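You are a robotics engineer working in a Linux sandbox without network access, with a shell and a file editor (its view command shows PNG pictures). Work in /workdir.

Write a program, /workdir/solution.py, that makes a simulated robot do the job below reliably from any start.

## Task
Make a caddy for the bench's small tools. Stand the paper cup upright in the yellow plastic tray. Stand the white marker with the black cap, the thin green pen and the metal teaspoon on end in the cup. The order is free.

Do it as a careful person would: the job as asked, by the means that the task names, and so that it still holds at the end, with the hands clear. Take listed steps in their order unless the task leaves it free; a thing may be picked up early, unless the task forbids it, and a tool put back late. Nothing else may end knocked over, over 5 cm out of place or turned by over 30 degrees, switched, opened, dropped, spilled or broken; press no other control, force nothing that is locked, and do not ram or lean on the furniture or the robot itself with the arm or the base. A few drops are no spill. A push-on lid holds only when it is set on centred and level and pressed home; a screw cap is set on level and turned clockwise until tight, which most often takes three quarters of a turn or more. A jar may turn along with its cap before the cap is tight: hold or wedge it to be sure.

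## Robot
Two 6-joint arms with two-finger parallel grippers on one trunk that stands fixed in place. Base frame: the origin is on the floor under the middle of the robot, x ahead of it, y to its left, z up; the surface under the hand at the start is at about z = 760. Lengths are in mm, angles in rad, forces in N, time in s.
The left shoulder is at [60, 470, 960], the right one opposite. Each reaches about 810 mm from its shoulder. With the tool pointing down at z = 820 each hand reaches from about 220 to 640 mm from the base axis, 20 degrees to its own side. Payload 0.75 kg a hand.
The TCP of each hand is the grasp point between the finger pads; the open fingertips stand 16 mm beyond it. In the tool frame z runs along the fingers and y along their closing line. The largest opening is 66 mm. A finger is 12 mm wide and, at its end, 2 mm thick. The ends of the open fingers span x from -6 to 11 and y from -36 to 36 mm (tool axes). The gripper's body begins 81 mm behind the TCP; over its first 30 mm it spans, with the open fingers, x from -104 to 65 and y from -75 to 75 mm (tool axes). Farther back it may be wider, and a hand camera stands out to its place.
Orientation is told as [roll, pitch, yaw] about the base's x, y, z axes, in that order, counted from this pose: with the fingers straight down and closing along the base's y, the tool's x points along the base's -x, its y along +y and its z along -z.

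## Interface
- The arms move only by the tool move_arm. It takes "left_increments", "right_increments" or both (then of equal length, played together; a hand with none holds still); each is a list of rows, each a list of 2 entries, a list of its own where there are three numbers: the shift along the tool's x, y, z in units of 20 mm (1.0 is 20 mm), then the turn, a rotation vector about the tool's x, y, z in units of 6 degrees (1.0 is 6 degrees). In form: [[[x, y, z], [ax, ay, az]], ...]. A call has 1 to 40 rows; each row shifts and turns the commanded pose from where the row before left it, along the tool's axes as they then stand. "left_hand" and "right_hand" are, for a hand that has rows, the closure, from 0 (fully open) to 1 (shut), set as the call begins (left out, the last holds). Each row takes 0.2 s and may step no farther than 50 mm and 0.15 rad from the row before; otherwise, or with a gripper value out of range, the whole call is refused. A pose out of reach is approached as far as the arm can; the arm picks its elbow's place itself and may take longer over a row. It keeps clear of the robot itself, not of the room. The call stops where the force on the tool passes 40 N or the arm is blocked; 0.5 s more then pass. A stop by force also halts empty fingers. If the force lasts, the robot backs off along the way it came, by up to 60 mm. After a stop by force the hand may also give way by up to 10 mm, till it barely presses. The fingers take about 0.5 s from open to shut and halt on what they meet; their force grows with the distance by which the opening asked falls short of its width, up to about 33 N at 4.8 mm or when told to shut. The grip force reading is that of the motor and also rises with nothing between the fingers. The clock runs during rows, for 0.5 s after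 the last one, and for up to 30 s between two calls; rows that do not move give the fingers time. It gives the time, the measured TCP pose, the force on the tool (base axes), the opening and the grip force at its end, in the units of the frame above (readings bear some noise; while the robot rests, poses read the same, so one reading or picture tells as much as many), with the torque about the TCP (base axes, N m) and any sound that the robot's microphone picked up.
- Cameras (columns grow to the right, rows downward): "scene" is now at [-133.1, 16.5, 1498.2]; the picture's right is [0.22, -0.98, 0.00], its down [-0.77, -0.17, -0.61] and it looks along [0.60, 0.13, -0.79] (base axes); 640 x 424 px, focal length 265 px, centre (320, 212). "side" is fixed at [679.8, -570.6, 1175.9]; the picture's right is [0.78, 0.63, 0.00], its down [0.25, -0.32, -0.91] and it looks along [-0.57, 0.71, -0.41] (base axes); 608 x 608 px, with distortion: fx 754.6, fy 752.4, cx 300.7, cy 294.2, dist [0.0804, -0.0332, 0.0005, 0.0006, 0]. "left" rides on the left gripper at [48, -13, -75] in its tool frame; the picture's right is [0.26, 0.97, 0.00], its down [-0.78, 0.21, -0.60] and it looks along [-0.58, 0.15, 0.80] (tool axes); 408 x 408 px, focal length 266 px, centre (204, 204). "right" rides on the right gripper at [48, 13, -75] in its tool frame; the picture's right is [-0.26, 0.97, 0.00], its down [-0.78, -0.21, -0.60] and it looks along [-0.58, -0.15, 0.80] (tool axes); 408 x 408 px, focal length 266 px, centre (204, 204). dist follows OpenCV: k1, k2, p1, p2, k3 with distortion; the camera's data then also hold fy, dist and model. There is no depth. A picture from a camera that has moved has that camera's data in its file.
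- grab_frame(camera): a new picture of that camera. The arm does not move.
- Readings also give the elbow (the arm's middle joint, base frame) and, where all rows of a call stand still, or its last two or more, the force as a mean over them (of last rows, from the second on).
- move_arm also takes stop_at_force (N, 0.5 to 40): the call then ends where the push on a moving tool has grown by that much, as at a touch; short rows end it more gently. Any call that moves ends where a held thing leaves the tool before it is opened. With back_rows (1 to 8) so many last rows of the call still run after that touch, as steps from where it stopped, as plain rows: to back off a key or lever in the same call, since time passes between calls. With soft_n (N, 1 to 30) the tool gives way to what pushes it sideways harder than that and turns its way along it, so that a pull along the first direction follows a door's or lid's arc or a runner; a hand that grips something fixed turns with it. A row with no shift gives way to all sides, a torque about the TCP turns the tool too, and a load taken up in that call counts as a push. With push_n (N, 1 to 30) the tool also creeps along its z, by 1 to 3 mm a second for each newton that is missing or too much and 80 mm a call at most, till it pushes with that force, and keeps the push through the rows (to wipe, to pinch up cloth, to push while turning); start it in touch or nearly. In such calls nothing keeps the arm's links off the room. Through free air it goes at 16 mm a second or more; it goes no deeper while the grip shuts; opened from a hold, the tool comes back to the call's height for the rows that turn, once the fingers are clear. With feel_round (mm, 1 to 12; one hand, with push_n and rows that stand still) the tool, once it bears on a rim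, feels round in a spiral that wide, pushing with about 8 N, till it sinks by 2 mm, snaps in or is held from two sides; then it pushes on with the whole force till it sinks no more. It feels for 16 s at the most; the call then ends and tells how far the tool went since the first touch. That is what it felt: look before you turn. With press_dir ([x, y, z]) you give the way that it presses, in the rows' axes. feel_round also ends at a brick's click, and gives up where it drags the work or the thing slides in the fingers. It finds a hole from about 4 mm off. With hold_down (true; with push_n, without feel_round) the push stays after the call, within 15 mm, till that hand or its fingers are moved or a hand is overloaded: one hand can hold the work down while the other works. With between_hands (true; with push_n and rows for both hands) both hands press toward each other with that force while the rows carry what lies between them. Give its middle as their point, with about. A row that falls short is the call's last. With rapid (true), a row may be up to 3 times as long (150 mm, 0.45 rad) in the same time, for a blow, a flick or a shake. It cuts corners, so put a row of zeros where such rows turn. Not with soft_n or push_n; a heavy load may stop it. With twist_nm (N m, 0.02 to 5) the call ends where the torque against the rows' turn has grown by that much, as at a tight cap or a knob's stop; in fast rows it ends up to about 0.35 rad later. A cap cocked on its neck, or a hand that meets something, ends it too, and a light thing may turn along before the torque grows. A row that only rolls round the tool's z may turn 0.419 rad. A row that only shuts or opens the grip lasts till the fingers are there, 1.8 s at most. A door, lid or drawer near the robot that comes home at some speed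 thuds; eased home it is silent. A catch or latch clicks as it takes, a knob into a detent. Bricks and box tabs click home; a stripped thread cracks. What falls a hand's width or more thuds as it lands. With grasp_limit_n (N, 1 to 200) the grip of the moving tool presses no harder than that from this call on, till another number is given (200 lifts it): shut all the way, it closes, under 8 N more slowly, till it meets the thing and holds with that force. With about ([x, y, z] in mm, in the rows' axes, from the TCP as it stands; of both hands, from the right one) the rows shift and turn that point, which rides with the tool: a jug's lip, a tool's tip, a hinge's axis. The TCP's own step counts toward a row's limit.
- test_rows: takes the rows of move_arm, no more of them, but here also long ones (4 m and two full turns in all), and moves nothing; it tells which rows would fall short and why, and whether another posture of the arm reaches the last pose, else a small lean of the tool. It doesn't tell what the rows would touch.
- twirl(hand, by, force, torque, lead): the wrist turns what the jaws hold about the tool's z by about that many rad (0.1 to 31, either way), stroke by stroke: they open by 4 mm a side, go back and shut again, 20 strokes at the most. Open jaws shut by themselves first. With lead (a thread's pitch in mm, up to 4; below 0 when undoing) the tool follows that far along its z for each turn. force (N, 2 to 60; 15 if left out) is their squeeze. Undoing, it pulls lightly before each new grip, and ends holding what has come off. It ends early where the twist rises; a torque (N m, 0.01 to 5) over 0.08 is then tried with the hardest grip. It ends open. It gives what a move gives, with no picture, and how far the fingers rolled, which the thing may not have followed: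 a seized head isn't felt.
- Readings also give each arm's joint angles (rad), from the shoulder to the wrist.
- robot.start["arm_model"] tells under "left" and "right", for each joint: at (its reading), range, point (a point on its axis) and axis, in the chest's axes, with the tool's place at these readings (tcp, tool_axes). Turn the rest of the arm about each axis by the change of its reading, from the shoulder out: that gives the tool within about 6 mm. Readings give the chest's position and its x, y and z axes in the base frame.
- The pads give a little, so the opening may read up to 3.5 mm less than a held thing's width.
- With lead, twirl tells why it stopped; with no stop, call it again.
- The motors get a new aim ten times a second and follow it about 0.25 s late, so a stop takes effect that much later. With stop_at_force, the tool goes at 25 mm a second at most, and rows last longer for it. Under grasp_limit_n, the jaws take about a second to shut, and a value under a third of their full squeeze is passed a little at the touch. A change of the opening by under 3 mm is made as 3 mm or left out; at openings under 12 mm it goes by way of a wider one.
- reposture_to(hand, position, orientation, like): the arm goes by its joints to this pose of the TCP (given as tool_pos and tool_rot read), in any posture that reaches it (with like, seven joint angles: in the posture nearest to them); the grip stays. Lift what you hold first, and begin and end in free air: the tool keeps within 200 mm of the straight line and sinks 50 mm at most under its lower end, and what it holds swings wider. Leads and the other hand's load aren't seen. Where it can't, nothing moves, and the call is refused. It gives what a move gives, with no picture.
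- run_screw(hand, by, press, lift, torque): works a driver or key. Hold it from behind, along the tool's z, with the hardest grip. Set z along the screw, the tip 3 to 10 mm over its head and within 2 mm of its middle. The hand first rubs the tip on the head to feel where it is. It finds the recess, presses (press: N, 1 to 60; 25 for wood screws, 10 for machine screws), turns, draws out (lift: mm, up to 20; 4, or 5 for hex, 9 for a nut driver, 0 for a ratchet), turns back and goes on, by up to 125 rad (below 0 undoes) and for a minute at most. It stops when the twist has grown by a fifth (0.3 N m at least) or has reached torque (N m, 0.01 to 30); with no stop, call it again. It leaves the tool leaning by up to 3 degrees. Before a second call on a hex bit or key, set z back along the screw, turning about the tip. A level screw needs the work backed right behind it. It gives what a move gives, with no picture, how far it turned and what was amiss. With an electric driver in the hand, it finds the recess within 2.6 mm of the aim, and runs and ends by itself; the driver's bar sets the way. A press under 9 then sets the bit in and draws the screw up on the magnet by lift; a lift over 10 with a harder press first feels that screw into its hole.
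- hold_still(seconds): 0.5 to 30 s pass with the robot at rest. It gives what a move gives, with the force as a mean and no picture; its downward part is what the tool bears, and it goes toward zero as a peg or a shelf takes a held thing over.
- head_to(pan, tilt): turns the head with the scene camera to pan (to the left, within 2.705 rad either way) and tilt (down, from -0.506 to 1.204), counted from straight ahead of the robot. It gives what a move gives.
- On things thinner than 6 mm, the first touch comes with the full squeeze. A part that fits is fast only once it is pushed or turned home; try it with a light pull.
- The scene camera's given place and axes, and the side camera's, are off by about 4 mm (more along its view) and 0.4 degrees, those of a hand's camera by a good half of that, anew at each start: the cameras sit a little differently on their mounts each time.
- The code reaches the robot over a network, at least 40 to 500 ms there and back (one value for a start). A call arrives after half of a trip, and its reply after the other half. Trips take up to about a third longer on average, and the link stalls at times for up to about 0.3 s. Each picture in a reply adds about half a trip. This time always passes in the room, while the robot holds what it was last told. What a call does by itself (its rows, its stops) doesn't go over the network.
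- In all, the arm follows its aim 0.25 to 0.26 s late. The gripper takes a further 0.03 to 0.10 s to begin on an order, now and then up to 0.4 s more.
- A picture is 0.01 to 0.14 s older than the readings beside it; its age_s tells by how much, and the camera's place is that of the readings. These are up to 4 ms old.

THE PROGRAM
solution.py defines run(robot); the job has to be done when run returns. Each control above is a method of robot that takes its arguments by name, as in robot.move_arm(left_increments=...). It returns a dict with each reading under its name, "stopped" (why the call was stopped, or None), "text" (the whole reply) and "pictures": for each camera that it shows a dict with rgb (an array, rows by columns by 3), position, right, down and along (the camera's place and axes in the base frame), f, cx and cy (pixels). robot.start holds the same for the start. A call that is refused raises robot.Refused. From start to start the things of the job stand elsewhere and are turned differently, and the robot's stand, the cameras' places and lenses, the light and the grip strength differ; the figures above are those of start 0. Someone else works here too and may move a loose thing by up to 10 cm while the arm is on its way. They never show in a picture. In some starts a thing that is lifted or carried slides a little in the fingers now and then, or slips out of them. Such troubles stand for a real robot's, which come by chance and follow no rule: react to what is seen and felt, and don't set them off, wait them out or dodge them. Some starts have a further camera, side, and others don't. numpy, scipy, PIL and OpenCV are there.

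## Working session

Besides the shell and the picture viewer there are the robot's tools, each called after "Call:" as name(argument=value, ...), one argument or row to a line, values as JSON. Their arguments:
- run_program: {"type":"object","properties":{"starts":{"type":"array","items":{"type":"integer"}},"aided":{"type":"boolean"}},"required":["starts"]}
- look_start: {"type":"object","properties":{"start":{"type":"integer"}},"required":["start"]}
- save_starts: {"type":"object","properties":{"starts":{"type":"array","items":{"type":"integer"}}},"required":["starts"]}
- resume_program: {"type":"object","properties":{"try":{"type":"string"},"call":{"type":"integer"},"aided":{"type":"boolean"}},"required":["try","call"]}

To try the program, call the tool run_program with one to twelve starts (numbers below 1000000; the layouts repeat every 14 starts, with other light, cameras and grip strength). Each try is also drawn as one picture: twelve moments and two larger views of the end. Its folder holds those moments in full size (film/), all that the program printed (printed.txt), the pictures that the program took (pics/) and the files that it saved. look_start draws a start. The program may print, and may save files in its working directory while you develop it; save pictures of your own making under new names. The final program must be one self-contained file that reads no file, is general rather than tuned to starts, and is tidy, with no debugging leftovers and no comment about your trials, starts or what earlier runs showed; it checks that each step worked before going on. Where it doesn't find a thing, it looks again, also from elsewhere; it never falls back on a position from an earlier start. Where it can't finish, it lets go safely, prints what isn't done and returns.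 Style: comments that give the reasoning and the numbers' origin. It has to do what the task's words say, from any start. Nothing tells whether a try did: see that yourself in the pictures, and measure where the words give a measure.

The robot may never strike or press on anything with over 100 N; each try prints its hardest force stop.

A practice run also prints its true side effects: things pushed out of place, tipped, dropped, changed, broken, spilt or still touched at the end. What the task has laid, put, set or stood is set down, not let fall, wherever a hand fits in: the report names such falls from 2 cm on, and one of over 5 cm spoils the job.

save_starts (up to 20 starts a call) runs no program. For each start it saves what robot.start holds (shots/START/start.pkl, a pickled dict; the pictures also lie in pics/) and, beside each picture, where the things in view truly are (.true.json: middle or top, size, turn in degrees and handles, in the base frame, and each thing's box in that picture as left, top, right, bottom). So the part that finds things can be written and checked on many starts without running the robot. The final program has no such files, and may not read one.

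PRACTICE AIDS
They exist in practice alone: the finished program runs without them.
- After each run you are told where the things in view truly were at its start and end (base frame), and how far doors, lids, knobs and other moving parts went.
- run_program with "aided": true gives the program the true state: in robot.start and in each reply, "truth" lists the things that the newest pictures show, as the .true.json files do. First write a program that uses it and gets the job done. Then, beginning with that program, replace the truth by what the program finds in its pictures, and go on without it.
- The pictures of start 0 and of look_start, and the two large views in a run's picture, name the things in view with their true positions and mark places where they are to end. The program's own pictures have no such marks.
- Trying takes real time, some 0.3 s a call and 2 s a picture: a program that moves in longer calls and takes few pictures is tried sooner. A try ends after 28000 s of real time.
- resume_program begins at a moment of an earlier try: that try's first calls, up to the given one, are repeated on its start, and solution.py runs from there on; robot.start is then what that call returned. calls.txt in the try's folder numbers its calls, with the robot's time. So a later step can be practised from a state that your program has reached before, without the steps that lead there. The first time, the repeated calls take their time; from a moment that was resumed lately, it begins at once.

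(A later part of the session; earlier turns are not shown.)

```bash
cd /workdir; ls; ls src dev; wc -l src/*.py dev/*.py; cat src/10_base.py src/20_arm.py
```

```text
__pycache__
dev
pics
runs
shots
solution.py
src
start0
v
dev:
ba.py
ba2.py
built.py
cal_0123456789.pkl
ev.py
exp1.py
exp2.py
exp3.py
fitoff.py
grip.py
harness.py
kin0.py
lag.py
load.py
mk.sh
old_sift_calib.py
rp.py
sil.pkl
t_cal.py
t_cal2.py
t_crop.py
t_det.py
t_det2.py
t_feat.py
t_fing.py
t_fing2.py
t_m.py
t_m2.py
t_mos.py
t_plan.py
t_show.py
truecam.py
viz.py

src:
10_base.py
20_arm.py
30_view.py
50_things.py
55_calib.py
60_plan.py
70_job.py
    76 src/10_base.py
   211 src/20_arm.py
   169 src/30_view.py
   279 src/50_things.py
    66 src/55_calib.py
   298 src/60_plan.py
   274 src/70_job.py
    70 dev/ba.py
    28 dev/ba2.py
  1373 dev/built.py
    33 dev/ev.py
    26 dev/exp1.py
    19 dev/exp2.py
    33 dev/exp3.py
    34 dev/fitoff.py
    18 dev/grip.py
    41 dev/harness.py
    61 dev/kin0.py
    24 dev/lag.py
    20 dev/load.py
    83 dev/old_sift_calib.py
    45 dev/rp.py
    11 dev/t_cal.py
    13 dev/t_cal2.py
    18 dev/t_crop.py
    16 dev/t_det.py
    12 dev/t_det2.py
    26 dev/t_feat.py
    19 dev/t_fing.py
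    20 dev/t_fing2.py
    23 dev/t_m.py
     8 dev/t_m2.py
    18 dev/t_mos.py
    23 dev/t_plan.py
    12 dev/t_show.py
    41 dev/truecam.py
    21 dev/viz.py
  3562 total
import functools
import itertools

import cv2
import numpy as np
from scipy import ndimage
from scipy.spatial import KDTree
from scipy.spatial.transform import Rotation

UP = np.array([0.0, 0.0, 1.0])
DOWNWARD = np.diag([-1.0, 1.0, -1.0])  # the tool's axes at zero roll, pitch and yaw
FULL_OPENING = 66.0


class Trouble(Exception):
    """A step did not work; the text says what was seen or felt."""


def turn(axis, angle):
    """Rotation matrices about the x (0), y (1) or z (2) axis; angle may be an array."""
    angle = np.asarray(angle, float)
    i, j = (axis + 1) % 3, (axis + 2) % 3
    m = np.zeros(angle.shape + (3, 3))
    m[..., axis, axis] = 1
    m[..., i, i] = m[..., j, j] = np.cos(angle)
    m[..., j, i] = np.sin(angle)
    m[..., i, j] = -np.sin(angle)
    return m


def spin(vector):
    """The rotation matrix of a rotation vector."""
    return Rotation.from_rotvec(vector).as_matrix()


def spin_vector(matrix):
    return Rotation.from_matrix(matrix).as_rotvec()


def norm(v):
    return np.linalg.norm(v, axis=-1)


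def unit(v):
    return v / np.maximum(norm(v), 1e-9)[..., None]


def heading(angle):
    """Level unit vectors at these angles from the base's x axis."""
    return np.stack([np.cos(angle), np.sin(angle), np.zeros_like(angle, float)], -1)


def bearing(v):
    return np.arctan2(v[..., 1], v[..., 0])


def apply(rot, v):
    return np.einsum("...ij,...j->...i", rot, v)


def inverse(rot):
    return np.swapaxes(rot, -1, -2)


def at_height(point, z):
    return np.array([point[0], point[1], z], float)


def ramp(value, zero, one):
    """0 at zero, 1 at one, and no more or less beyond them."""
    return np.clip((value - zero) / (one - zero), 0, 1)


def grid(*axes):
    """Every combination of the values, as one flat array per axis."""
    return [a.ravel() for a in np.meshgrid(*axes, indexing="ij")]


# ---------------------------------------------------------------------------- the arms

class Arm:
    """One arm: its kinematics, its calibration and its motion.

    Joint vectors are waist, shoulder, elbow, forearm roll, wrist pitch and wrist roll, with
    the right arm's signs. They are true angles: the motors' readings plus the offsets that
    calibrate() finds.
    """

    def __init__(self, robot, side):
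        self.robot, self.side = robot, side
        model = robot.start["arm_model"][side]
        point = np.array(model["point"])
        self.outward = 1.0 if side == "left" else -1.0
        self.signs = np.array([-self.outward, 1, 1, -self.outward, 1, -self.outward])
        self.shoulder = np.array(robot.start["chest position"]) + point[1]
        upper = point[3] - point[1]
        self.upper_arm, self.forearm = norm(upper), norm(point[5] - point[3])
        self.hand = norm(np.array(model["tcp"]) - point[5])
        # The elbow sits ahead of the upper arm's own axis by this angle.
        ahead = np.cross(UP, upper) @ model["axis"][1]
        self.crook = np.arctan2(ahead, upper[2]) - model["at"][1]
        self.limits = np.sort(np.delete(model["range"], 2, 0) * self.signs[:, None], 1)
        self.offsets = np.zeros(6)
        self.reading = robot.start
        self.aim = self.read_joints()  # where the motors were last told to go
        self.sense = np.ones(6)  # the way each joint last turned
        self.trim = np.zeros((2, 6))  # learnt lag, for turning down and for turning up
        pos, rot = self.forward(self.aim)
        place, axes = picture_pose(robot.start["pictures"][side])
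        self.given_mount = rot.T @ (place - pos), rot.T @ axes
        self.mount = self.given_mount

    # -- kinematics

    def joint_places(self, q):
        """The elbow and the wrist."""
        def link(angle, length):
            return length * (heading(q[..., 0]) * np.sin(angle)[..., None]
                             + UP * np.cos(angle)[..., None])
        elbow = self.shoulder + link(q[..., 1] + self.crook, self.upper_arm)
        return elbow, elbow + link(q[..., 1] + q[..., 2], self.forearm)

    def forward(self, q):
        rot = (turn(2, q[..., 0]) @ turn(1, q[..., 1] + q[..., 2]) @ turn(2, q[..., 3])
               @ turn(1, q[..., 4]) @ turn(2, q[..., 5]))
        return self.joint_places(q)[1] + self.hand * rot[..., 2], rot

    def solve(self, pos, rot):
        """Joints for tool poses, elbow up and wrist bent forward; NaN where out of reach."""
        wrist = pos - self.hand * rot[..., 2] - self.shoulder
        a, b = self.upper_arm, self.forearm
        cos = (norm(wrist) ** 2 - a * a - b * b) / (2 * a * b)
        bend = np.arccos(np.where(abs(cos) < 1, cos, np.nan))
        lean = (np.arctan2(norm(wrist[..., :2]), wrist[..., 2])
                - np.arctan2(b * np.sin(bend), a + b * cos))
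        m = inverse(turn(2, bearing(wrist)) @ turn(1, lean + bend)) @ rot
        return np.stack([bearing(wrist), lean - self.crook, bend + self.crook,
                         np.arctan2(m[..., 1, 2], m[..., 0, 2]),
                         np.arccos(np.clip(m[..., 2, 2], -1, 1)),
                         np.arctan2(m[..., 2, 1], -m[..., 2, 0])], -1)

    def leeway(self, q):
        """How far (rad) postures are from a joint's end, a straight elbow or a straight wrist.

        Near the last two, small moves of the tool need large ones of the joints. The forearm
        is kept from rolling past 110 degrees, so that the wrist never has to flip.
        """
        room = np.minimum(q - self.limits[:, 0], self.limits[:, 1] - q).min(-1)
        room = np.minimum.reduce([room, q[..., 2] - self.crook - 0.12, q[..., 4] - 0.2,
                                  1.92 - abs(q[..., 3]), 2.7 - q[..., 2]])
        return np.nan_to_num(room, nan=-1.0)

    # -- readings

    def read_joints(self):
        rot = Rotation.from_euler("xyz", self.reading[self.side + "_tool_rot"]).as_matrix()
        q = self.solve(np.array(self.reading[self.side + "_tool_pos"]), rot @ DOWNWARD)
        coarse = np.delete(self.reading[self.side + "_joint angles"], 2) * self.signs
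        return q if np.all(abs(q - coarse) < 0.02) else coarse

    @property
    def joints(self):
        return self.read_joints() + self.offsets

    @property
    def pose(self):
        return self.forward(self.joints)

    @property
    def opening(self):
        return self.reading[self.side + "_opening"]

    def camera_pose(self, q, mount=None):
        pos, rot = self.forward(q)
        place, axes = mount or self.mount
        return pos + apply(rot, place), rot @ axes

    # -- motion

    def lag(self, q, sense):
        """Where the joints come to rest, less their aim (rad), when turning this way.

        Friction holds each joint back, and the shoulder and the elbow also sag, the more the
        farther the arm leans out. The figures are measured ones; trim follows the rest.
        """
        lean = np.sin(q[1] + self.crook)
        turning_up = np.array([-3, 8 * lean, -4, -4, -5, -4]) / 1000 + self.trim[1]
        turning_down = np.array([3, 29 + 24 * lean, 18, 4, 5, 5]) / 1000 + self.trim[0]
        return np.where(sense > 0, turning_up, turning_down)

    def play(self, aims, **options):
        """Send motor aims as rows: at most 40 a call, each under 50 mm and 0.15 rad."""
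        steps = []
        for aim in aims:
            start = steps[-1] if steps else self.aim
            (p0, r0), (p1, r1) = self.forward(start), self.forward(aim)
            n = int(max(norm(p1 - p0) / 44, norm(spin_vector(r0.T @ r1)) / 0.13)) + 1
            steps += list(np.linspace(start, aim, n + 1)[1:])
        for first in range(0, len(steps), 40):
            pos, rot = self.forward(np.array([self.aim] + steps[first:first + 40]))
            shifts = apply(inverse(rot[:-1]), np.diff(pos, axis=0)) / 20
            turns = spin_vector(inverse(rot[:-1]) @ rot[1:]) / np.radians(6)
            options[self.side + "_increments"] = np.stack([shifts, turns], 1).tolist()
            self.reading = self.robot.move_arm(**options)
            self.aim = steps[first:first + 40][-1]
            if self.reading["stopped"]:
                self.aim = self.read_joints()
                raise Trouble(f"the {self.side} arm stopped: {self.reading['stopped']}")

    def follow(self, path, learn=True):
        """Go through these postures, a row for each, aiming off by the lag."""
        aims, anchor = [], self.joints
        moved = np.zeros(6, bool)
        for q in path:
            # A joint that is within 2 mrad (about one count of its encoder) is left alone.
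            turning = abs(q - anchor) > 0.002
            self.sense = np.where(turning, np.sign(q - anchor), self.sense)
            anchor = np.where(turning, q, anchor)
            moved |= turning
            aims.append(np.where(moved, q - self.offsets - self.lag(q, self.sense), self.aim))
        self.play(aims + aims[-1:])
        if learn:
            missed = np.clip(self.joints - path[-1], -0.01, 0.01) * moved
            self.trim[(self.sense > 0).astype(int), np.arange(6)] += 0.7 * missed
            self.trim = np.clip(self.trim, -0.02, 0.02)

    def settle(self, q, point=(0.0, 0.0, 0.0), within=1.5):
        """Correct until a point that rides with the tool is within so many mm of its goal."""
        pos, rot = self.forward(q)
        for _ in range(4):
            now, now_rot = self.pose
            if max(norm(now - pos), norm(now - pos + (now_rot - rot) @ point)) < within:
                return
            self.follow([q])

    def line(self, pos, rot, step=12.0, start=None):
        """Postures along the straight line to a pose, step mm (or step/200 rad) apart."""
        p0, r0 = start or self.pose
        swing = spin_vector(r0.T @ rot)
        n = int(max(norm(pos - p0), 200 * norm(swing)) / step) + 1
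        share = np.linspace(0, 1, n + 1)[1:, None]
        return self.solve(p0 + share * (pos - p0), r0 @ spin(share * swing))

    def slide(self, pos, rot=None, step=12.0, learn=True):
        """Move the tool along a straight line."""
        path = self.line(pos, self.pose[1] if rot is None else rot, step)
        if self.leeway(path).min() < -0.1:
            raise Trouble(f"the {self.side} arm cannot reach {np.round(pos)}")
        self.follow(path, learn)

    def sweep(self, start, goal, step=35.0):
        """Postures along the straight line in joint space, about step mm of travel apart."""
        pos, rot = self.forward(np.linspace(start, goal, 9))
        swing = norm(spin_vector(inverse(rot[:-1]) @ rot[1:])).sum()
        n = int(max(norm(np.diff(pos, axis=0)).sum(), 300 * swing) / step) + 1
        return np.linspace(start, goal, n + 1)[1:]

    def resync(self):
        """Make the robot's commanded pose equal to aim; rows only tell changes of it."""
        self.aim = self.read_joints() - (self.lag(self.joints, 1) + self.lag(self.joints, -1)) / 2
        pos, rot = self.forward(self.aim)
        self.reading = self.robot.reposture_to(
            hand=self.side, position=pos.tolist(),
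            orientation=Rotation.from_matrix(rot @ DOWNWARD).as_euler("xyz").tolist(),
            like=np.insert(self.aim * self.signs, 2, 0).tolist())

    def grip(self, opening, force=None):
        """Set the fingers (mm), with rows that stand still to give them time."""
        options = {self.side + "_hand": float(np.clip(1 - opening / FULL_OPENING, 0, 1))}
        if force:
            options["grasp_limit_n"] = force
        self.play([self.aim] * (7 if force else 3), **options)

    def posture(self, swing, radius, z, rot):
        """The posture with the TCP at a bearing and a distance from the shoulder."""
        return self.solve(at_height(self.shoulder + radius * heading(swing), z), rot)

    @property
    def parked(self):
        """Drawn in and turned 60 degrees outward: clear of the bench and the head's view."""
        swing = self.outward * np.radians(60)
        return self.posture(swing, 250, self.shoulder[2] + 70, turn(2, swing / 2) @ DOWNWARD)


def picture_pose(picture):
    axes = np.array([picture["right"], picture["down"], picture["along"]], float).T
    return np.array(picture["position"], float), Rotation.from_matrix(axes).as_matrix()
```

```bash
cd /workdir; cat src/30_view.py src/50_things.py
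```

```text
# ---------------------------------------------------------------------------- the robot's shape

# A finger's cross-sections in tool axes, fitted to its outline in the hand cameras: z, least
# and most x, and how far its inner and outer face lie beyond half the opening.
FINGER = np.array([[16, -2, 8, 0, 3], [-50, -25, 22, 6, 30], [-72, -22, 20, 6, 30]], float)
FINGERTIP = np.array([3.0, 0.0, 16.0])  # midway between the fingers' ends
# The robot's own table: its front edge, half width and top (the shoulders are 127 mm higher).
STAND_FRONT, STAND_HALF_WIDTH, STAND_TOP = 175.0, 600.0, 833.0


def finger_points(opening, side, step):
    """Points about step mm apart along a finger's four long edges, in tool axes."""
    z = np.linspace(FINGER[0, 0], FINGER[-1, 0], int(88 / step) + 1)
    least, most, inner, outer = (np.interp(-z, -FINGER[:, 0], edge) for edge in FINGER.T[1:])
    return np.vstack([np.c_[x, side * (opening / 2 + y), z]
                      for x in (least, most) for y in (inner, outer)])


def body_balls(arm):
    """Balls (x, y, z, radius) in tool axes that hold the gripper behind its fingers."""
    rail = [(x, y, -86, 17) for x in (-9, 11) for y in np.linspace(-62, 62, 7)]
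    housing = [(-82, 0, -113, 30), (-48, 0, -118, 20), (-10, 0, -118, 36)]
    wrist = [(0, 0, z, 36) for z in (-150, -175, -200)]
    camera = [(x, arm.mount[0][1], -81, r) for x, r in ((34, 8), (55, 13))]
    return np.array(rail + housing + wrist + camera, float)


def arm_balls(arm, q):
    """Middles and radii of balls that hold the arm but for its fingers, in the base frame."""
    pos, rot = arm.forward(q)
    elbow, wrist = (p[..., None, :] for p in arm.joint_places(q))
    body = body_balls(arm)
    share = np.linspace(0, 1, 8)[:, None]
    middles = [pos[..., None, :] + body[:, :3] @ inverse(rot), elbow + share * (wrist - elbow),
               arm.shoulder + share * (elbow - arm.shoulder)]
    return np.concatenate(middles, -2), np.r_[body[:, 3], np.full(16, 42.0)]


# ---------------------------------------------------------------------------- pictures

YELLOW, GREEN, BROWN, BLACK, METAL, COLOUR, EDGE, GREY = range(8)


class View:
    """A picture, with its camera's pose, as maps of how yellow, green, ... each pixel is."""

    def __init__(self, picture, arms, owner=None):
        self.rgb = np.asarray(picture["rgb"], np.float32) + 1
        self.focal = picture["f"]
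        self.middle = np.array([picture["cx"], picture["cy"]]) - 0.5
        self.place, self.axes = picture_pose(picture)
        self.owner = owner
        if owner:
            # The camera's given pose is the freshest reading of the arm's motors.
            rot = self.axes @ owner.given_mount[1].T
            self.motors = owner.solve(self.place - rot @ owner.given_mount[0], rot)
            self.update_pose()
        self.free = self.robot_mask(arms) == 0
        # The maps lie side by side, NaN where the robot is in the way and in a column between.
        maps = np.where(self.free, self.feature_maps(), np.nan)
        maps = np.pad(maps, ((0, 0), (0, 0), (1, 1)), constant_values=np.nan)
        self.maps = np.hstack(list(maps)).astype(np.float32)

    def update_pose(self):
        self.place, self.axes = self.owner.camera_pose(self.motors + self.owner.offsets)

    def project(self, points):
        """Pixels and depths of points."""
        local = (points - self.place) @ self.axes
        depth = local[..., 2]
        return local[..., :2] * self.focal / np.maximum(depth, 1)[..., None] + self.middle, depth

    def read(self, points, feature):
        """A feature (one for all, or one for each) at the points; NaN where they are unseen."""
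        pixels, depth = self.project(points)
        width = self.rgb.shape[1]
        column = np.where(depth > 20, np.clip(pixels[..., 0], -1, width), -1)
        flat = np.stack([column + 1 + feature * (width + 2), np.clip(pixels[..., 1], -2, 999)], -1)
        table = np.resize(flat.astype(np.float32), (depth.size // 1024 + 1, 1024, 2))
        values = cv2.remap(self.maps, table, None, cv2.INTER_LINEAR, borderValue=np.nan)
        return values.ravel()[:depth.size].reshape(depth.shape)

    def outline(self, points):
        """A mask of the convex hull of those of the points that are before the camera."""
        mask = np.zeros(self.rgb.shape[:2], np.uint8)
        pixels, depth = self.project(points)
        if (depth > 8).sum() > 2:
            cv2.fillConvexPoly(mask, cv2.convexHull(pixels[depth > 8].round().astype(np.int32)), 1)
        return mask

    def robot_mask(self, arms):
        x, y, z = grid(np.linspace(-300, STAND_FRONT, 12),
                       np.linspace(-1, 1, 25) * STAND_HALF_WIDTH, [STAND_TOP - 50, STAND_TOP])
        mask = self.outline(np.c_[x, y, z])
        for arm in arms:
            own = arm is self.owner
            q = self.motors + arm.offsets if own else arm.joints
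            pos, rot = arm.forward(q)
            for side in (-1, 1):
                mask |= self.outline(pos + finger_points(arm.opening, side, 3) @ rot.T)
            if not own:
                middles, radii = arm_balls(arm, q)
                for pixel, depth, radius in zip(*self.project(middles), radii):
                    if depth > radius:
                        cv2.circle(mask, tuple(int(v) for v in pixel),
                                   int(radius * self.focal / depth), 1, -1)
        if not self.owner:
            return cv2.dilate(mask, np.ones((3, 3)))
        # A hand camera sits up to 4 mm off its given place, which is 12 pixels at the fingers.
        # In that margin they are told from the bench by their blackness.
        grown = cv2.dilate(mask, cv2.getStructuringElement(cv2.MORPH_ELLIPSE, (25, 25)))
        value = cv2.GaussianBlur(self.rgb, (0, 0), 1).max(2)
        black = (value < 0.4 * np.percentile(value[grown == 0], 80)).astype(np.uint8)
        black = cv2.morphologyEx(black, cv2.MORPH_OPEN, np.ones((3, 3)))
        return cv2.dilate(black & grown | cv2.erode(mask, np.ones((5, 5))), np.ones((5, 5)))

    def feature_maps(self):
        """Colours are taken against the bench's white, which cancels the light and the cast.

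        Each ramp runs between what the thing and what its look-alikes show in the pictures.
        """
        rgb = cv2.GaussianBlur(self.rgb, (0, 0), 0.7)
        least = rgb.min(2)
        rgb = rgb / np.median(rgb[self.free & (least >= np.percentile(least[self.free], 75))], 0)
        scale = rgb.max(2) + 0.08  # the addition keeps the grain of dark pixels colourless
        r, g, b = np.moveaxis(rgb, 2, 0) / scale
        plain = ramp(np.ptp(rgb, axis=2) / scale, 0.3, 0.15)
        grey = rgb.mean(2)
        around = np.clip(np.where(self.free, grey, 0.85) * 150, 1, 255).astype(np.uint8)
        shade = grey / np.maximum(cv2.medianBlur(around, 91) / 150, 0.5)
        # Bare metal mirrors the room: it is much darker or brighter than what is round it.
        metal = cv2.morphologyEx(ramp(abs(np.log(shade)), 0.1, 0.4) * plain, cv2.MORPH_CLOSE,
                                 np.ones((3, 3)))
        slope = np.hypot(*np.gradient(grey)) / (grey + 0.2)
        return np.array([
            ramp(np.minimum(r, g) - b, 0.2, 0.4) * ramp(abs(r - g - 0.05), 0.28, 0.18),
            ramp(g - np.maximum(r, b), 0.04, 0.2),
            ramp(r - g, 0.06, 0.14) * ramp(abs(g - b - 0.2), 0.2, 0.1),
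            ramp(shade, 0.65, 0.35) * plain,
            metal,
            1 - plain,
            np.tanh(np.maximum(slope - 1.5 * np.median(slope[self.free]), 0) / 0.03),
            grey])


def level_grid(middle, half, step, z):
    """A square grid of points on a level plane; rows run along x, columns along y."""
    offsets = np.arange(-half, half + step / 2, step)
    x, y = np.meshgrid(middle[0] + offsets, middle[1] + offsets, indexing="ij")
    return np.dstack([x, y, np.full_like(x, z)])


def pooled(views, places, feature, unseen, within=None):
    """A feature's mean over the views at places(view), or unseen where none of them sees.

    Near views count most. Within a cup, its wall hides some of the points.
    """
    total = weight = 0
    for view in views:
        points = places(view)
        values = view.read(points, feature)
        seen = np.isfinite(values)
        if within:
            seen &= within.shows(points, view.place)
        share = seen * (100 / norm(points - view.place)) ** 4
        total, weight = total + share * np.nan_to_num(values), weight + share
    return np.where(weight > 0, total / (weight + 1e-12), unseen)


# ---------------------------------------------------------------------------- the things

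BOTH = np.array([-1, 1])
DOUBT = 0.3  # what a feature counts where no view shows it
BENCH = 760.0  # the bench's height as the task gives it; touch and sight correct it


class Kind:
    """What a thing looks like, as parts that are each a list of probes.

    A probe is (along, across, front, feature, sign): a point by the thing's middle where the
    feature should be there (+1) or not (-1). All but the tray are round, and turn
    their front to the camera.
    """

    def __init__(self, name, stations, radii, height, least, parts, veto=np.zeros((0, 5))):
        self.name, self.stations, self.radii = name, stations, radii  # its radius along it
        self.length = stations[-1] - stations[0]
        self.height = height  # of its middle over the bench, at rest
        self.least = least  # the score that tells it from its look-alikes
        table = np.vstack(parts + [veto])
        self.points, self.features, signs = table[:, :3], table[:, 3].astype(int), table[:, 4]
        member = np.repeat(np.eye(len(parts) + 1), [len(part) for part in parts + [veto]], 0)
        weights = sum(sign * alike / np.maximum(alike.sum(0), 1) for sign in (1, -1)
                      for alike in [member * (signs == sign)[:, None]])
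        self.weights = weights[:, :-1] + weights[:, -1:]  # the veto counts against every part

    def probe_points(self, view, middles, ways):
        front = UP if self is TRAY else view.place - middles
        across = unit(np.cross(front, ways))
        axes = np.stack([ways, across, np.cross(ways, across)], -2)
        return middles[..., None, :] + self.points @ axes

    def readings(self, views, middles, ways, unseen, within=None):
        places = functools.partial(self.probe_points, middles=middles, ways=ways)
        return pooled(views, places, self.features, unseen, within)

    def score(self, views, middles, ways):
        """How well the whole thing fits at each pose: 0 for bare bench, 1 at the very best."""
        return fair_mean(self.readings(views, middles, ways, DOUBT) @ self.weights, -1)

    def part_score(self, views, middles, ways, within=None):
        """The same for a thing that is partly hidden: only what can be seen of it counts."""
        values = self.readings(views, middles, ways, np.nan, within)
        weights = self.weights.mean(1)
        seen = np.isfinite(values)
        shown = seen @ np.maximum(weights, 0)
        # Probes against count as much as those for, also where most of them are hidden.
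        against = np.nan_to_num(values) @ np.minimum(weights, 0)
        against *= shown * np.minimum(weights, 0).sum() / (seen @ np.minimum(weights, 0) - 1e-6)
        return (np.nan_to_num(values) @ np.maximum(weights, 0) + against) / (0.7 * shown + 0.3)


def fair_mean(parts, axis):
    """A mean in which the worst part counts most, so that all parts have to be there."""
    return 0.6 * parts.mean(axis) + 0.4 * parts.min(axis)


def probes(along, across, front, feature, sign):
    return np.stack(np.broadcast_arrays(along, across, front, feature, sign), -1).reshape(-1, 5)


def stripe(stations, half_widths, feature):
    """Probes 2 mm within and 2.5 mm without the outline of a part of a rod."""
    first, last = stations[0], stations[-1]
    along = np.linspace(first + 2, last - 2, int((last - first) / 9) + 2)[:, None]
    half = np.interp(along, stations, half_widths)
    return np.vstack([
        probes(along, (half - 2) * np.array([-1, 0, 1]), 0, feature, 1),
        probes(along, (half + 2.5) * BOTH, 0, feature, -1),
        probes(np.array([[first - 2.5], [last + 2.5]]), 2 * BOTH, 0, feature, -1)])


def contour(stations, half_widths):
    """Probes for an edge along the outline of a part of a rod, and for none 6 mm outside it."""
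    along = np.linspace(stations[0], stations[-1], int(np.ptp(stations) / 7))[:, None]
    half = np.interp(along, stations, half_widths)
    return np.vstack([probes(along, half * BOTH, 0, EDGE, 1),
                      probes(along, (half + 6) * BOTH, 0, EDGE, -1)])


def ring(along, radius, feature, sign, degrees=np.arange(0, 360, 10)):
    angles = np.radians(degrees)
    return probes(along, radius * np.sin(angles), radius * np.cos(angles), feature, sign)


def frame(beyond, front, feature, sign):
    """Probes along the tray's four sides, so far beyond its rim."""
    share, (length, width) = np.linspace(-0.85, 0.85, 6)[:, None], TRAY_HALF + beyond
    return np.vstack([probes(share * length, BOTH * width, front, feature, sign),
                      probes(BOTH * length, share * width, front, feature, sign)])


# All sizes are measured on the things. A rod's way points to its cap, point or bowl, the
# cup's to its mouth, the tray's along its length.
TRAY_HALF, TRAY_HEIGHT, TRAY_FLOOR = np.array([75.0, 55.0]), 35.0, 4.0
CUP_FOOT, CUP_RIM, CUP_HEIGHT, CUP_FLOOR = 29.0, 44.0, 112.0, 5.0
CUP_TAPER = (CUP_RIM - CUP_FOOT) / CUP_HEIGHT


def cup_radius(along):
    """The cup's radius at a distance from its middle toward its mouth."""
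    return (CUP_FOOT + CUP_RIM) / 2 + CUP_TAPER * along


def sleeve(alongs, sign):
    return np.vstack([ring(along, cup_radius(along), BROWN, sign, np.arange(-45, 46, 15))
                      for along in alongs])


# The tray: yellow up to its outline, at its rim and its foot, and an edge along the rim.
TRAY = Kind("yellow tray", [-75, 75], [55, 55], TRAY_HEIGHT / 2, 0.3, [
    np.vstack([frame(-2.5, 17, YELLOW, 1), frame(2.5, 17, YELLOW, -1),
               frame(-5.5, -16, YELLOW, 1), frame(-0.5, -16, YELLOW, -1)]),
    np.vstack([frame(-1, 17, EDGE, 1), frame(5, 17, EDGE, -1), frame(-8, 17, EDGE, -1)])])
# The cup: a thin round rim, and a brown sleeve with a dark band that no dish has.
CUP = Kind("paper cup", [-56, 56], [CUP_FOOT, CUP_RIM], CUP_HEIGHT / 2, 0.2, [
    np.vstack([ring(55, CUP_RIM, EDGE, 1), ring(55, CUP_RIM + 7, EDGE, -1),
               ring(55, CUP_RIM - 8, EDGE, -1)]),
    np.vstack([sleeve([-20, 20], 1), sleeve([-45, 0, 45], -1)])])
# The marker: a black cap and tail, and between them a body that is as white as the bench.
MARKER = Kind("marker", [-67.5, 67.5], [9, 9], 9, 0.38, [
    stripe([17, 67], [9, 9], BLACK), stripe([-68, -60], [8.5, 8.5], BLACK),
    contour([-58, 15], [8.5, 8.5])],
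    probes(np.linspace(-55, 12, 6)[:, None, None], 4 * BOTH[:, None], 0, [COLOUR, BLACK], -1))
PEN = Kind("pen", [-71, -62, 53, 71], [3, 5, 5, 1], 5, 0.45, [
    stripe([-62, 20], [4.5, 4.5], GREEN), stripe([20, 53], [4.5, 4.5], BLACK)])
HANDLE, BOWL = ([-70, -55, 22], [4, 4.5, 3]), ([24, 32, 45, 60, 70], [4, 11.5, 14.5, 11, 3])
SPOON = Kind("teaspoon", HANDLE[0] + BOWL[0], HANDLE[1] + BOWL[1], 7, 0.42, [
    stripe(*HANDLE, METAL), stripe(*BOWL, METAL), contour(*HANDLE), contour(*BOWL)],
    probes(np.linspace(-60, 60, 7)[:, None], 4 * BOTH, 0, COLOUR, -1))
RODS = (SPOON, MARKER, PEN)  # the widest goes first, while the cup has most room


class Thing:
    """A thing of some kind, at a pose."""

    def __init__(self, kind, middle, way, score=0.0):
        self.kind, self.middle, self.way, self.score = kind, middle, way, score

    def at(self, along):
        return self.middle + np.multiply.outer(along, self.way)

    def moved(self, pos, rot):
        return Thing(self.kind, pos + rot @ self.middle, rot @ self.way, self.score)

    def seen_from(self, pos, rot):
        """Its pose in the axes of a tool."""
        return self.moved(-rot.T @ pos, rot.T)

    def balls(self):
        along = np.linspace(self.kind.stations[0] + 4, self.kind.stations[-1] - 4, 14)
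        return self.at(along), np.interp(along, self.kind.stations, self.kind.radii)

    def marks(self):
        """Four points on it that tell its place in a picture."""
        if self.kind is CUP:
            return self.at(CUP_HEIGHT / 2) + CUP_RIM * heading(np.arange(4) * np.pi / 2)
        if self.kind is TRAY:
            corners = np.stack(grid(BOTH * TRAY_HALF[0], BOTH * TRAY_HALF[1], [0]), 1)
            return self.middle + 0.8 * corners @ turn(2, bearing(self.way)).T
        return self.at(np.array([-55, -20, 20, 55]))

    def along_and_off(self, points):
        along = (points - self.middle) @ self.way
        return along, norm(points - self.at(along))

    def distance(self, points):
        """From its surface; the cup and the tray count as their walls alone."""
        if self.kind is TRAY:
            local = (points - self.middle) @ turn(2, bearing(self.way))
            wall = abs((abs(local[..., :2]) - TRAY_HALF).max(-1) + 2)
            return np.hypot(wall, np.maximum(local[..., 2] - TRAY_HEIGHT / 2, 0)) - 2
        along, off = self.along_and_off(points)
        radius = np.interp(along, self.kind.stations, self.kind.radii)
        beyond = abs(along) - self.kind.length / 2
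        if self.kind is CUP:
            return np.hypot(off - radius, np.maximum(beyond, 0)) - 1
        return np.hypot(off, np.maximum(beyond + radius, 0)) - radius

    def shows(self, points, eye):
        """Which of the points in or over this cup can be seen from the eye."""
        along, eye_along = (points - self.middle) @ self.way, (eye - self.middle) @ self.way
        share = (CUP_HEIGHT / 2 - along) / np.maximum(eye_along - along, 1)
        crossing = points + share[..., None] * (eye - points)
        return (share < 0) | (self.along_and_off(crossing)[1] < CUP_RIM - 3)


# ---------------------------------------------------------------------------- finding things

JITTER = np.vstack([np.zeros(6), np.random.default_rng(0).normal(size=(119, 6))])


def climb(score, start, spread, rounds=9):
    """The best parameters near a start, by ever closer trials; score takes them in rows."""
    best = np.array(start, float)
    for k in range(rounds):
        trials = best + np.roll(JITTER, k, 1)[:, :len(best)] * np.array(spread) * 0.72 ** k
        values = score(trials)
        best = trials[values.argmax()]
    return best, values.max()


def scan(kind, views, middle, half, count):
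    """The likeliest places and bearings of a thing that rests on the bench in a square.

    Its probes are slid over the views as laid flat at the probes' height.
    """
    step, pad = 2.5, 40  # the padding, in cells, holds the longest thing's probes
    points, weights, level = kind.points, kind.weights, BENCH + kind.height
    angles = np.radians(np.arange(0, 180 if kind is TRAY else 360, 5))
    if kind is CUP:  # only its rim is level
        points, weights, level, angles = points[:, 1:], weights[:, :1], BENCH + CUP_HEIGHT, [0]
    plane = level_grid(middle, half + pad * step, step, level)
    used = np.flatnonzero(weights.any(1))
    maps = {feature: pooled(views, lambda view: plane, feature, DOUBT).astype(np.float32)
            for feature in set(kind.features[used])}
    size = len(plane) - 2 * pad
    scores = []
    for angle in angles:
        shifts = np.round(points[:, :2] @ turn(2, angle)[:2, :2].T / step).astype(int) + pad
        parts = np.zeros((weights.shape[1], size, size), np.float32)
        for probe, part in np.argwhere(weights):
            i, j = shifts[probe]
            cv2.scaleAdd(maps[kind.features[probe]][i:i + size, j:j + size],
                         weights[probe, part], parts[part], parts[part])
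        scores.append(fair_mean(parts, 0))
    best, bearings = np.max(scores, 0), np.take(angles, np.argmax(scores, 0))
    peaks = np.argwhere(best == ndimage.maximum_filter(best, 11))
    peaks = peaks[np.argsort(-best[tuple(peaks.T)])[:count]]
    return [(*plane[i + pad, j + pad, :2], bearings[i, j]) for i, j in peaks]


def find_resting(kind, views, middle, half, count=4):
    """Candidates for a thing that rests on the bench in a square, best first."""
    def pose(x):
        middles = np.concatenate([x[..., :2], np.full_like(x[..., :1], BENCH + kind.height)], -1)
        return middles, middles * 0 + UP if kind is CUP else heading(x[..., 2])

    found = []
    for seed in scan(kind, views, middle, half, count):
        best, score = climb(lambda x: kind.score(views, *pose(x)), seed, [3, 3, 0.05])
        found.append(Thing(kind, *pose(best), score))
    return sorted(found, key=lambda thing: -thing.score)


def refit(thing, views, spread=4.0):
    """The thing where the views show it near its known place; they may show only a part."""
    def pose(x):
        return thing.middle + x * [1, 1, 0], apply(turn(2, x[..., 2]), thing.way)

    best, score = climb(lambda x: thing.kind.part_score(views, *pose(x)), np.zeros(3),
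                        [spread, spread, spread / 100])
    return Thing(thing.kind, *pose(best), score)


def find_in_cup(rod, views, cup):
    """The best fit of a rod that stands in the cup, with the same end down as this one."""
    def pose(x):
        """From the foot's x and y, the x and y where it passes the rim, and the foot's height."""
        foot = cup.at(CUP_FLOOR + 3 - CUP_HEIGHT / 2) + x[..., [0, 1, 4]]
        up = unit(cup.at(CUP_HEIGHT / 2) + x[..., [2, 3, 4]] * [1, 1, 0] - foot)
        return foot + up * rod.kind.length / 2, up * np.sign(rod.way[2])

    def score(x):
        radius = rod.kind.radii[1]
        outside = (np.maximum(norm(x[..., :2]) + radius - CUP_FOOT - 2, 0)
                   + np.maximum(norm(x[..., 2:4]) + radius - CUP_RIM - 2, 0))
        return (rod.kind.part_score(views, *pose(x), within=cup) - 0.02 * outside
                - 0.004 * abs(x[..., 4]))

    feet, tops = np.arange(-21, 22, 6), np.arange(-40, 41, 4)
    seeds = np.stack(grid(feet, feet, tops, tops, [0]), -1).astype(float)
    seeds = seeds[(norm(seeds[:, :2]) < 25) & (norm(seeds[:, 2:4]) < 42)]
    best, value = max((climb(score, seed, [3, 3, 2, 2, 3]) for seed in
                       seeds[np.argsort(-score(seeds))[:24:4]]), key=lambda fit: fit[1])
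    return Thing(rod.kind, *pose(best), value)
```

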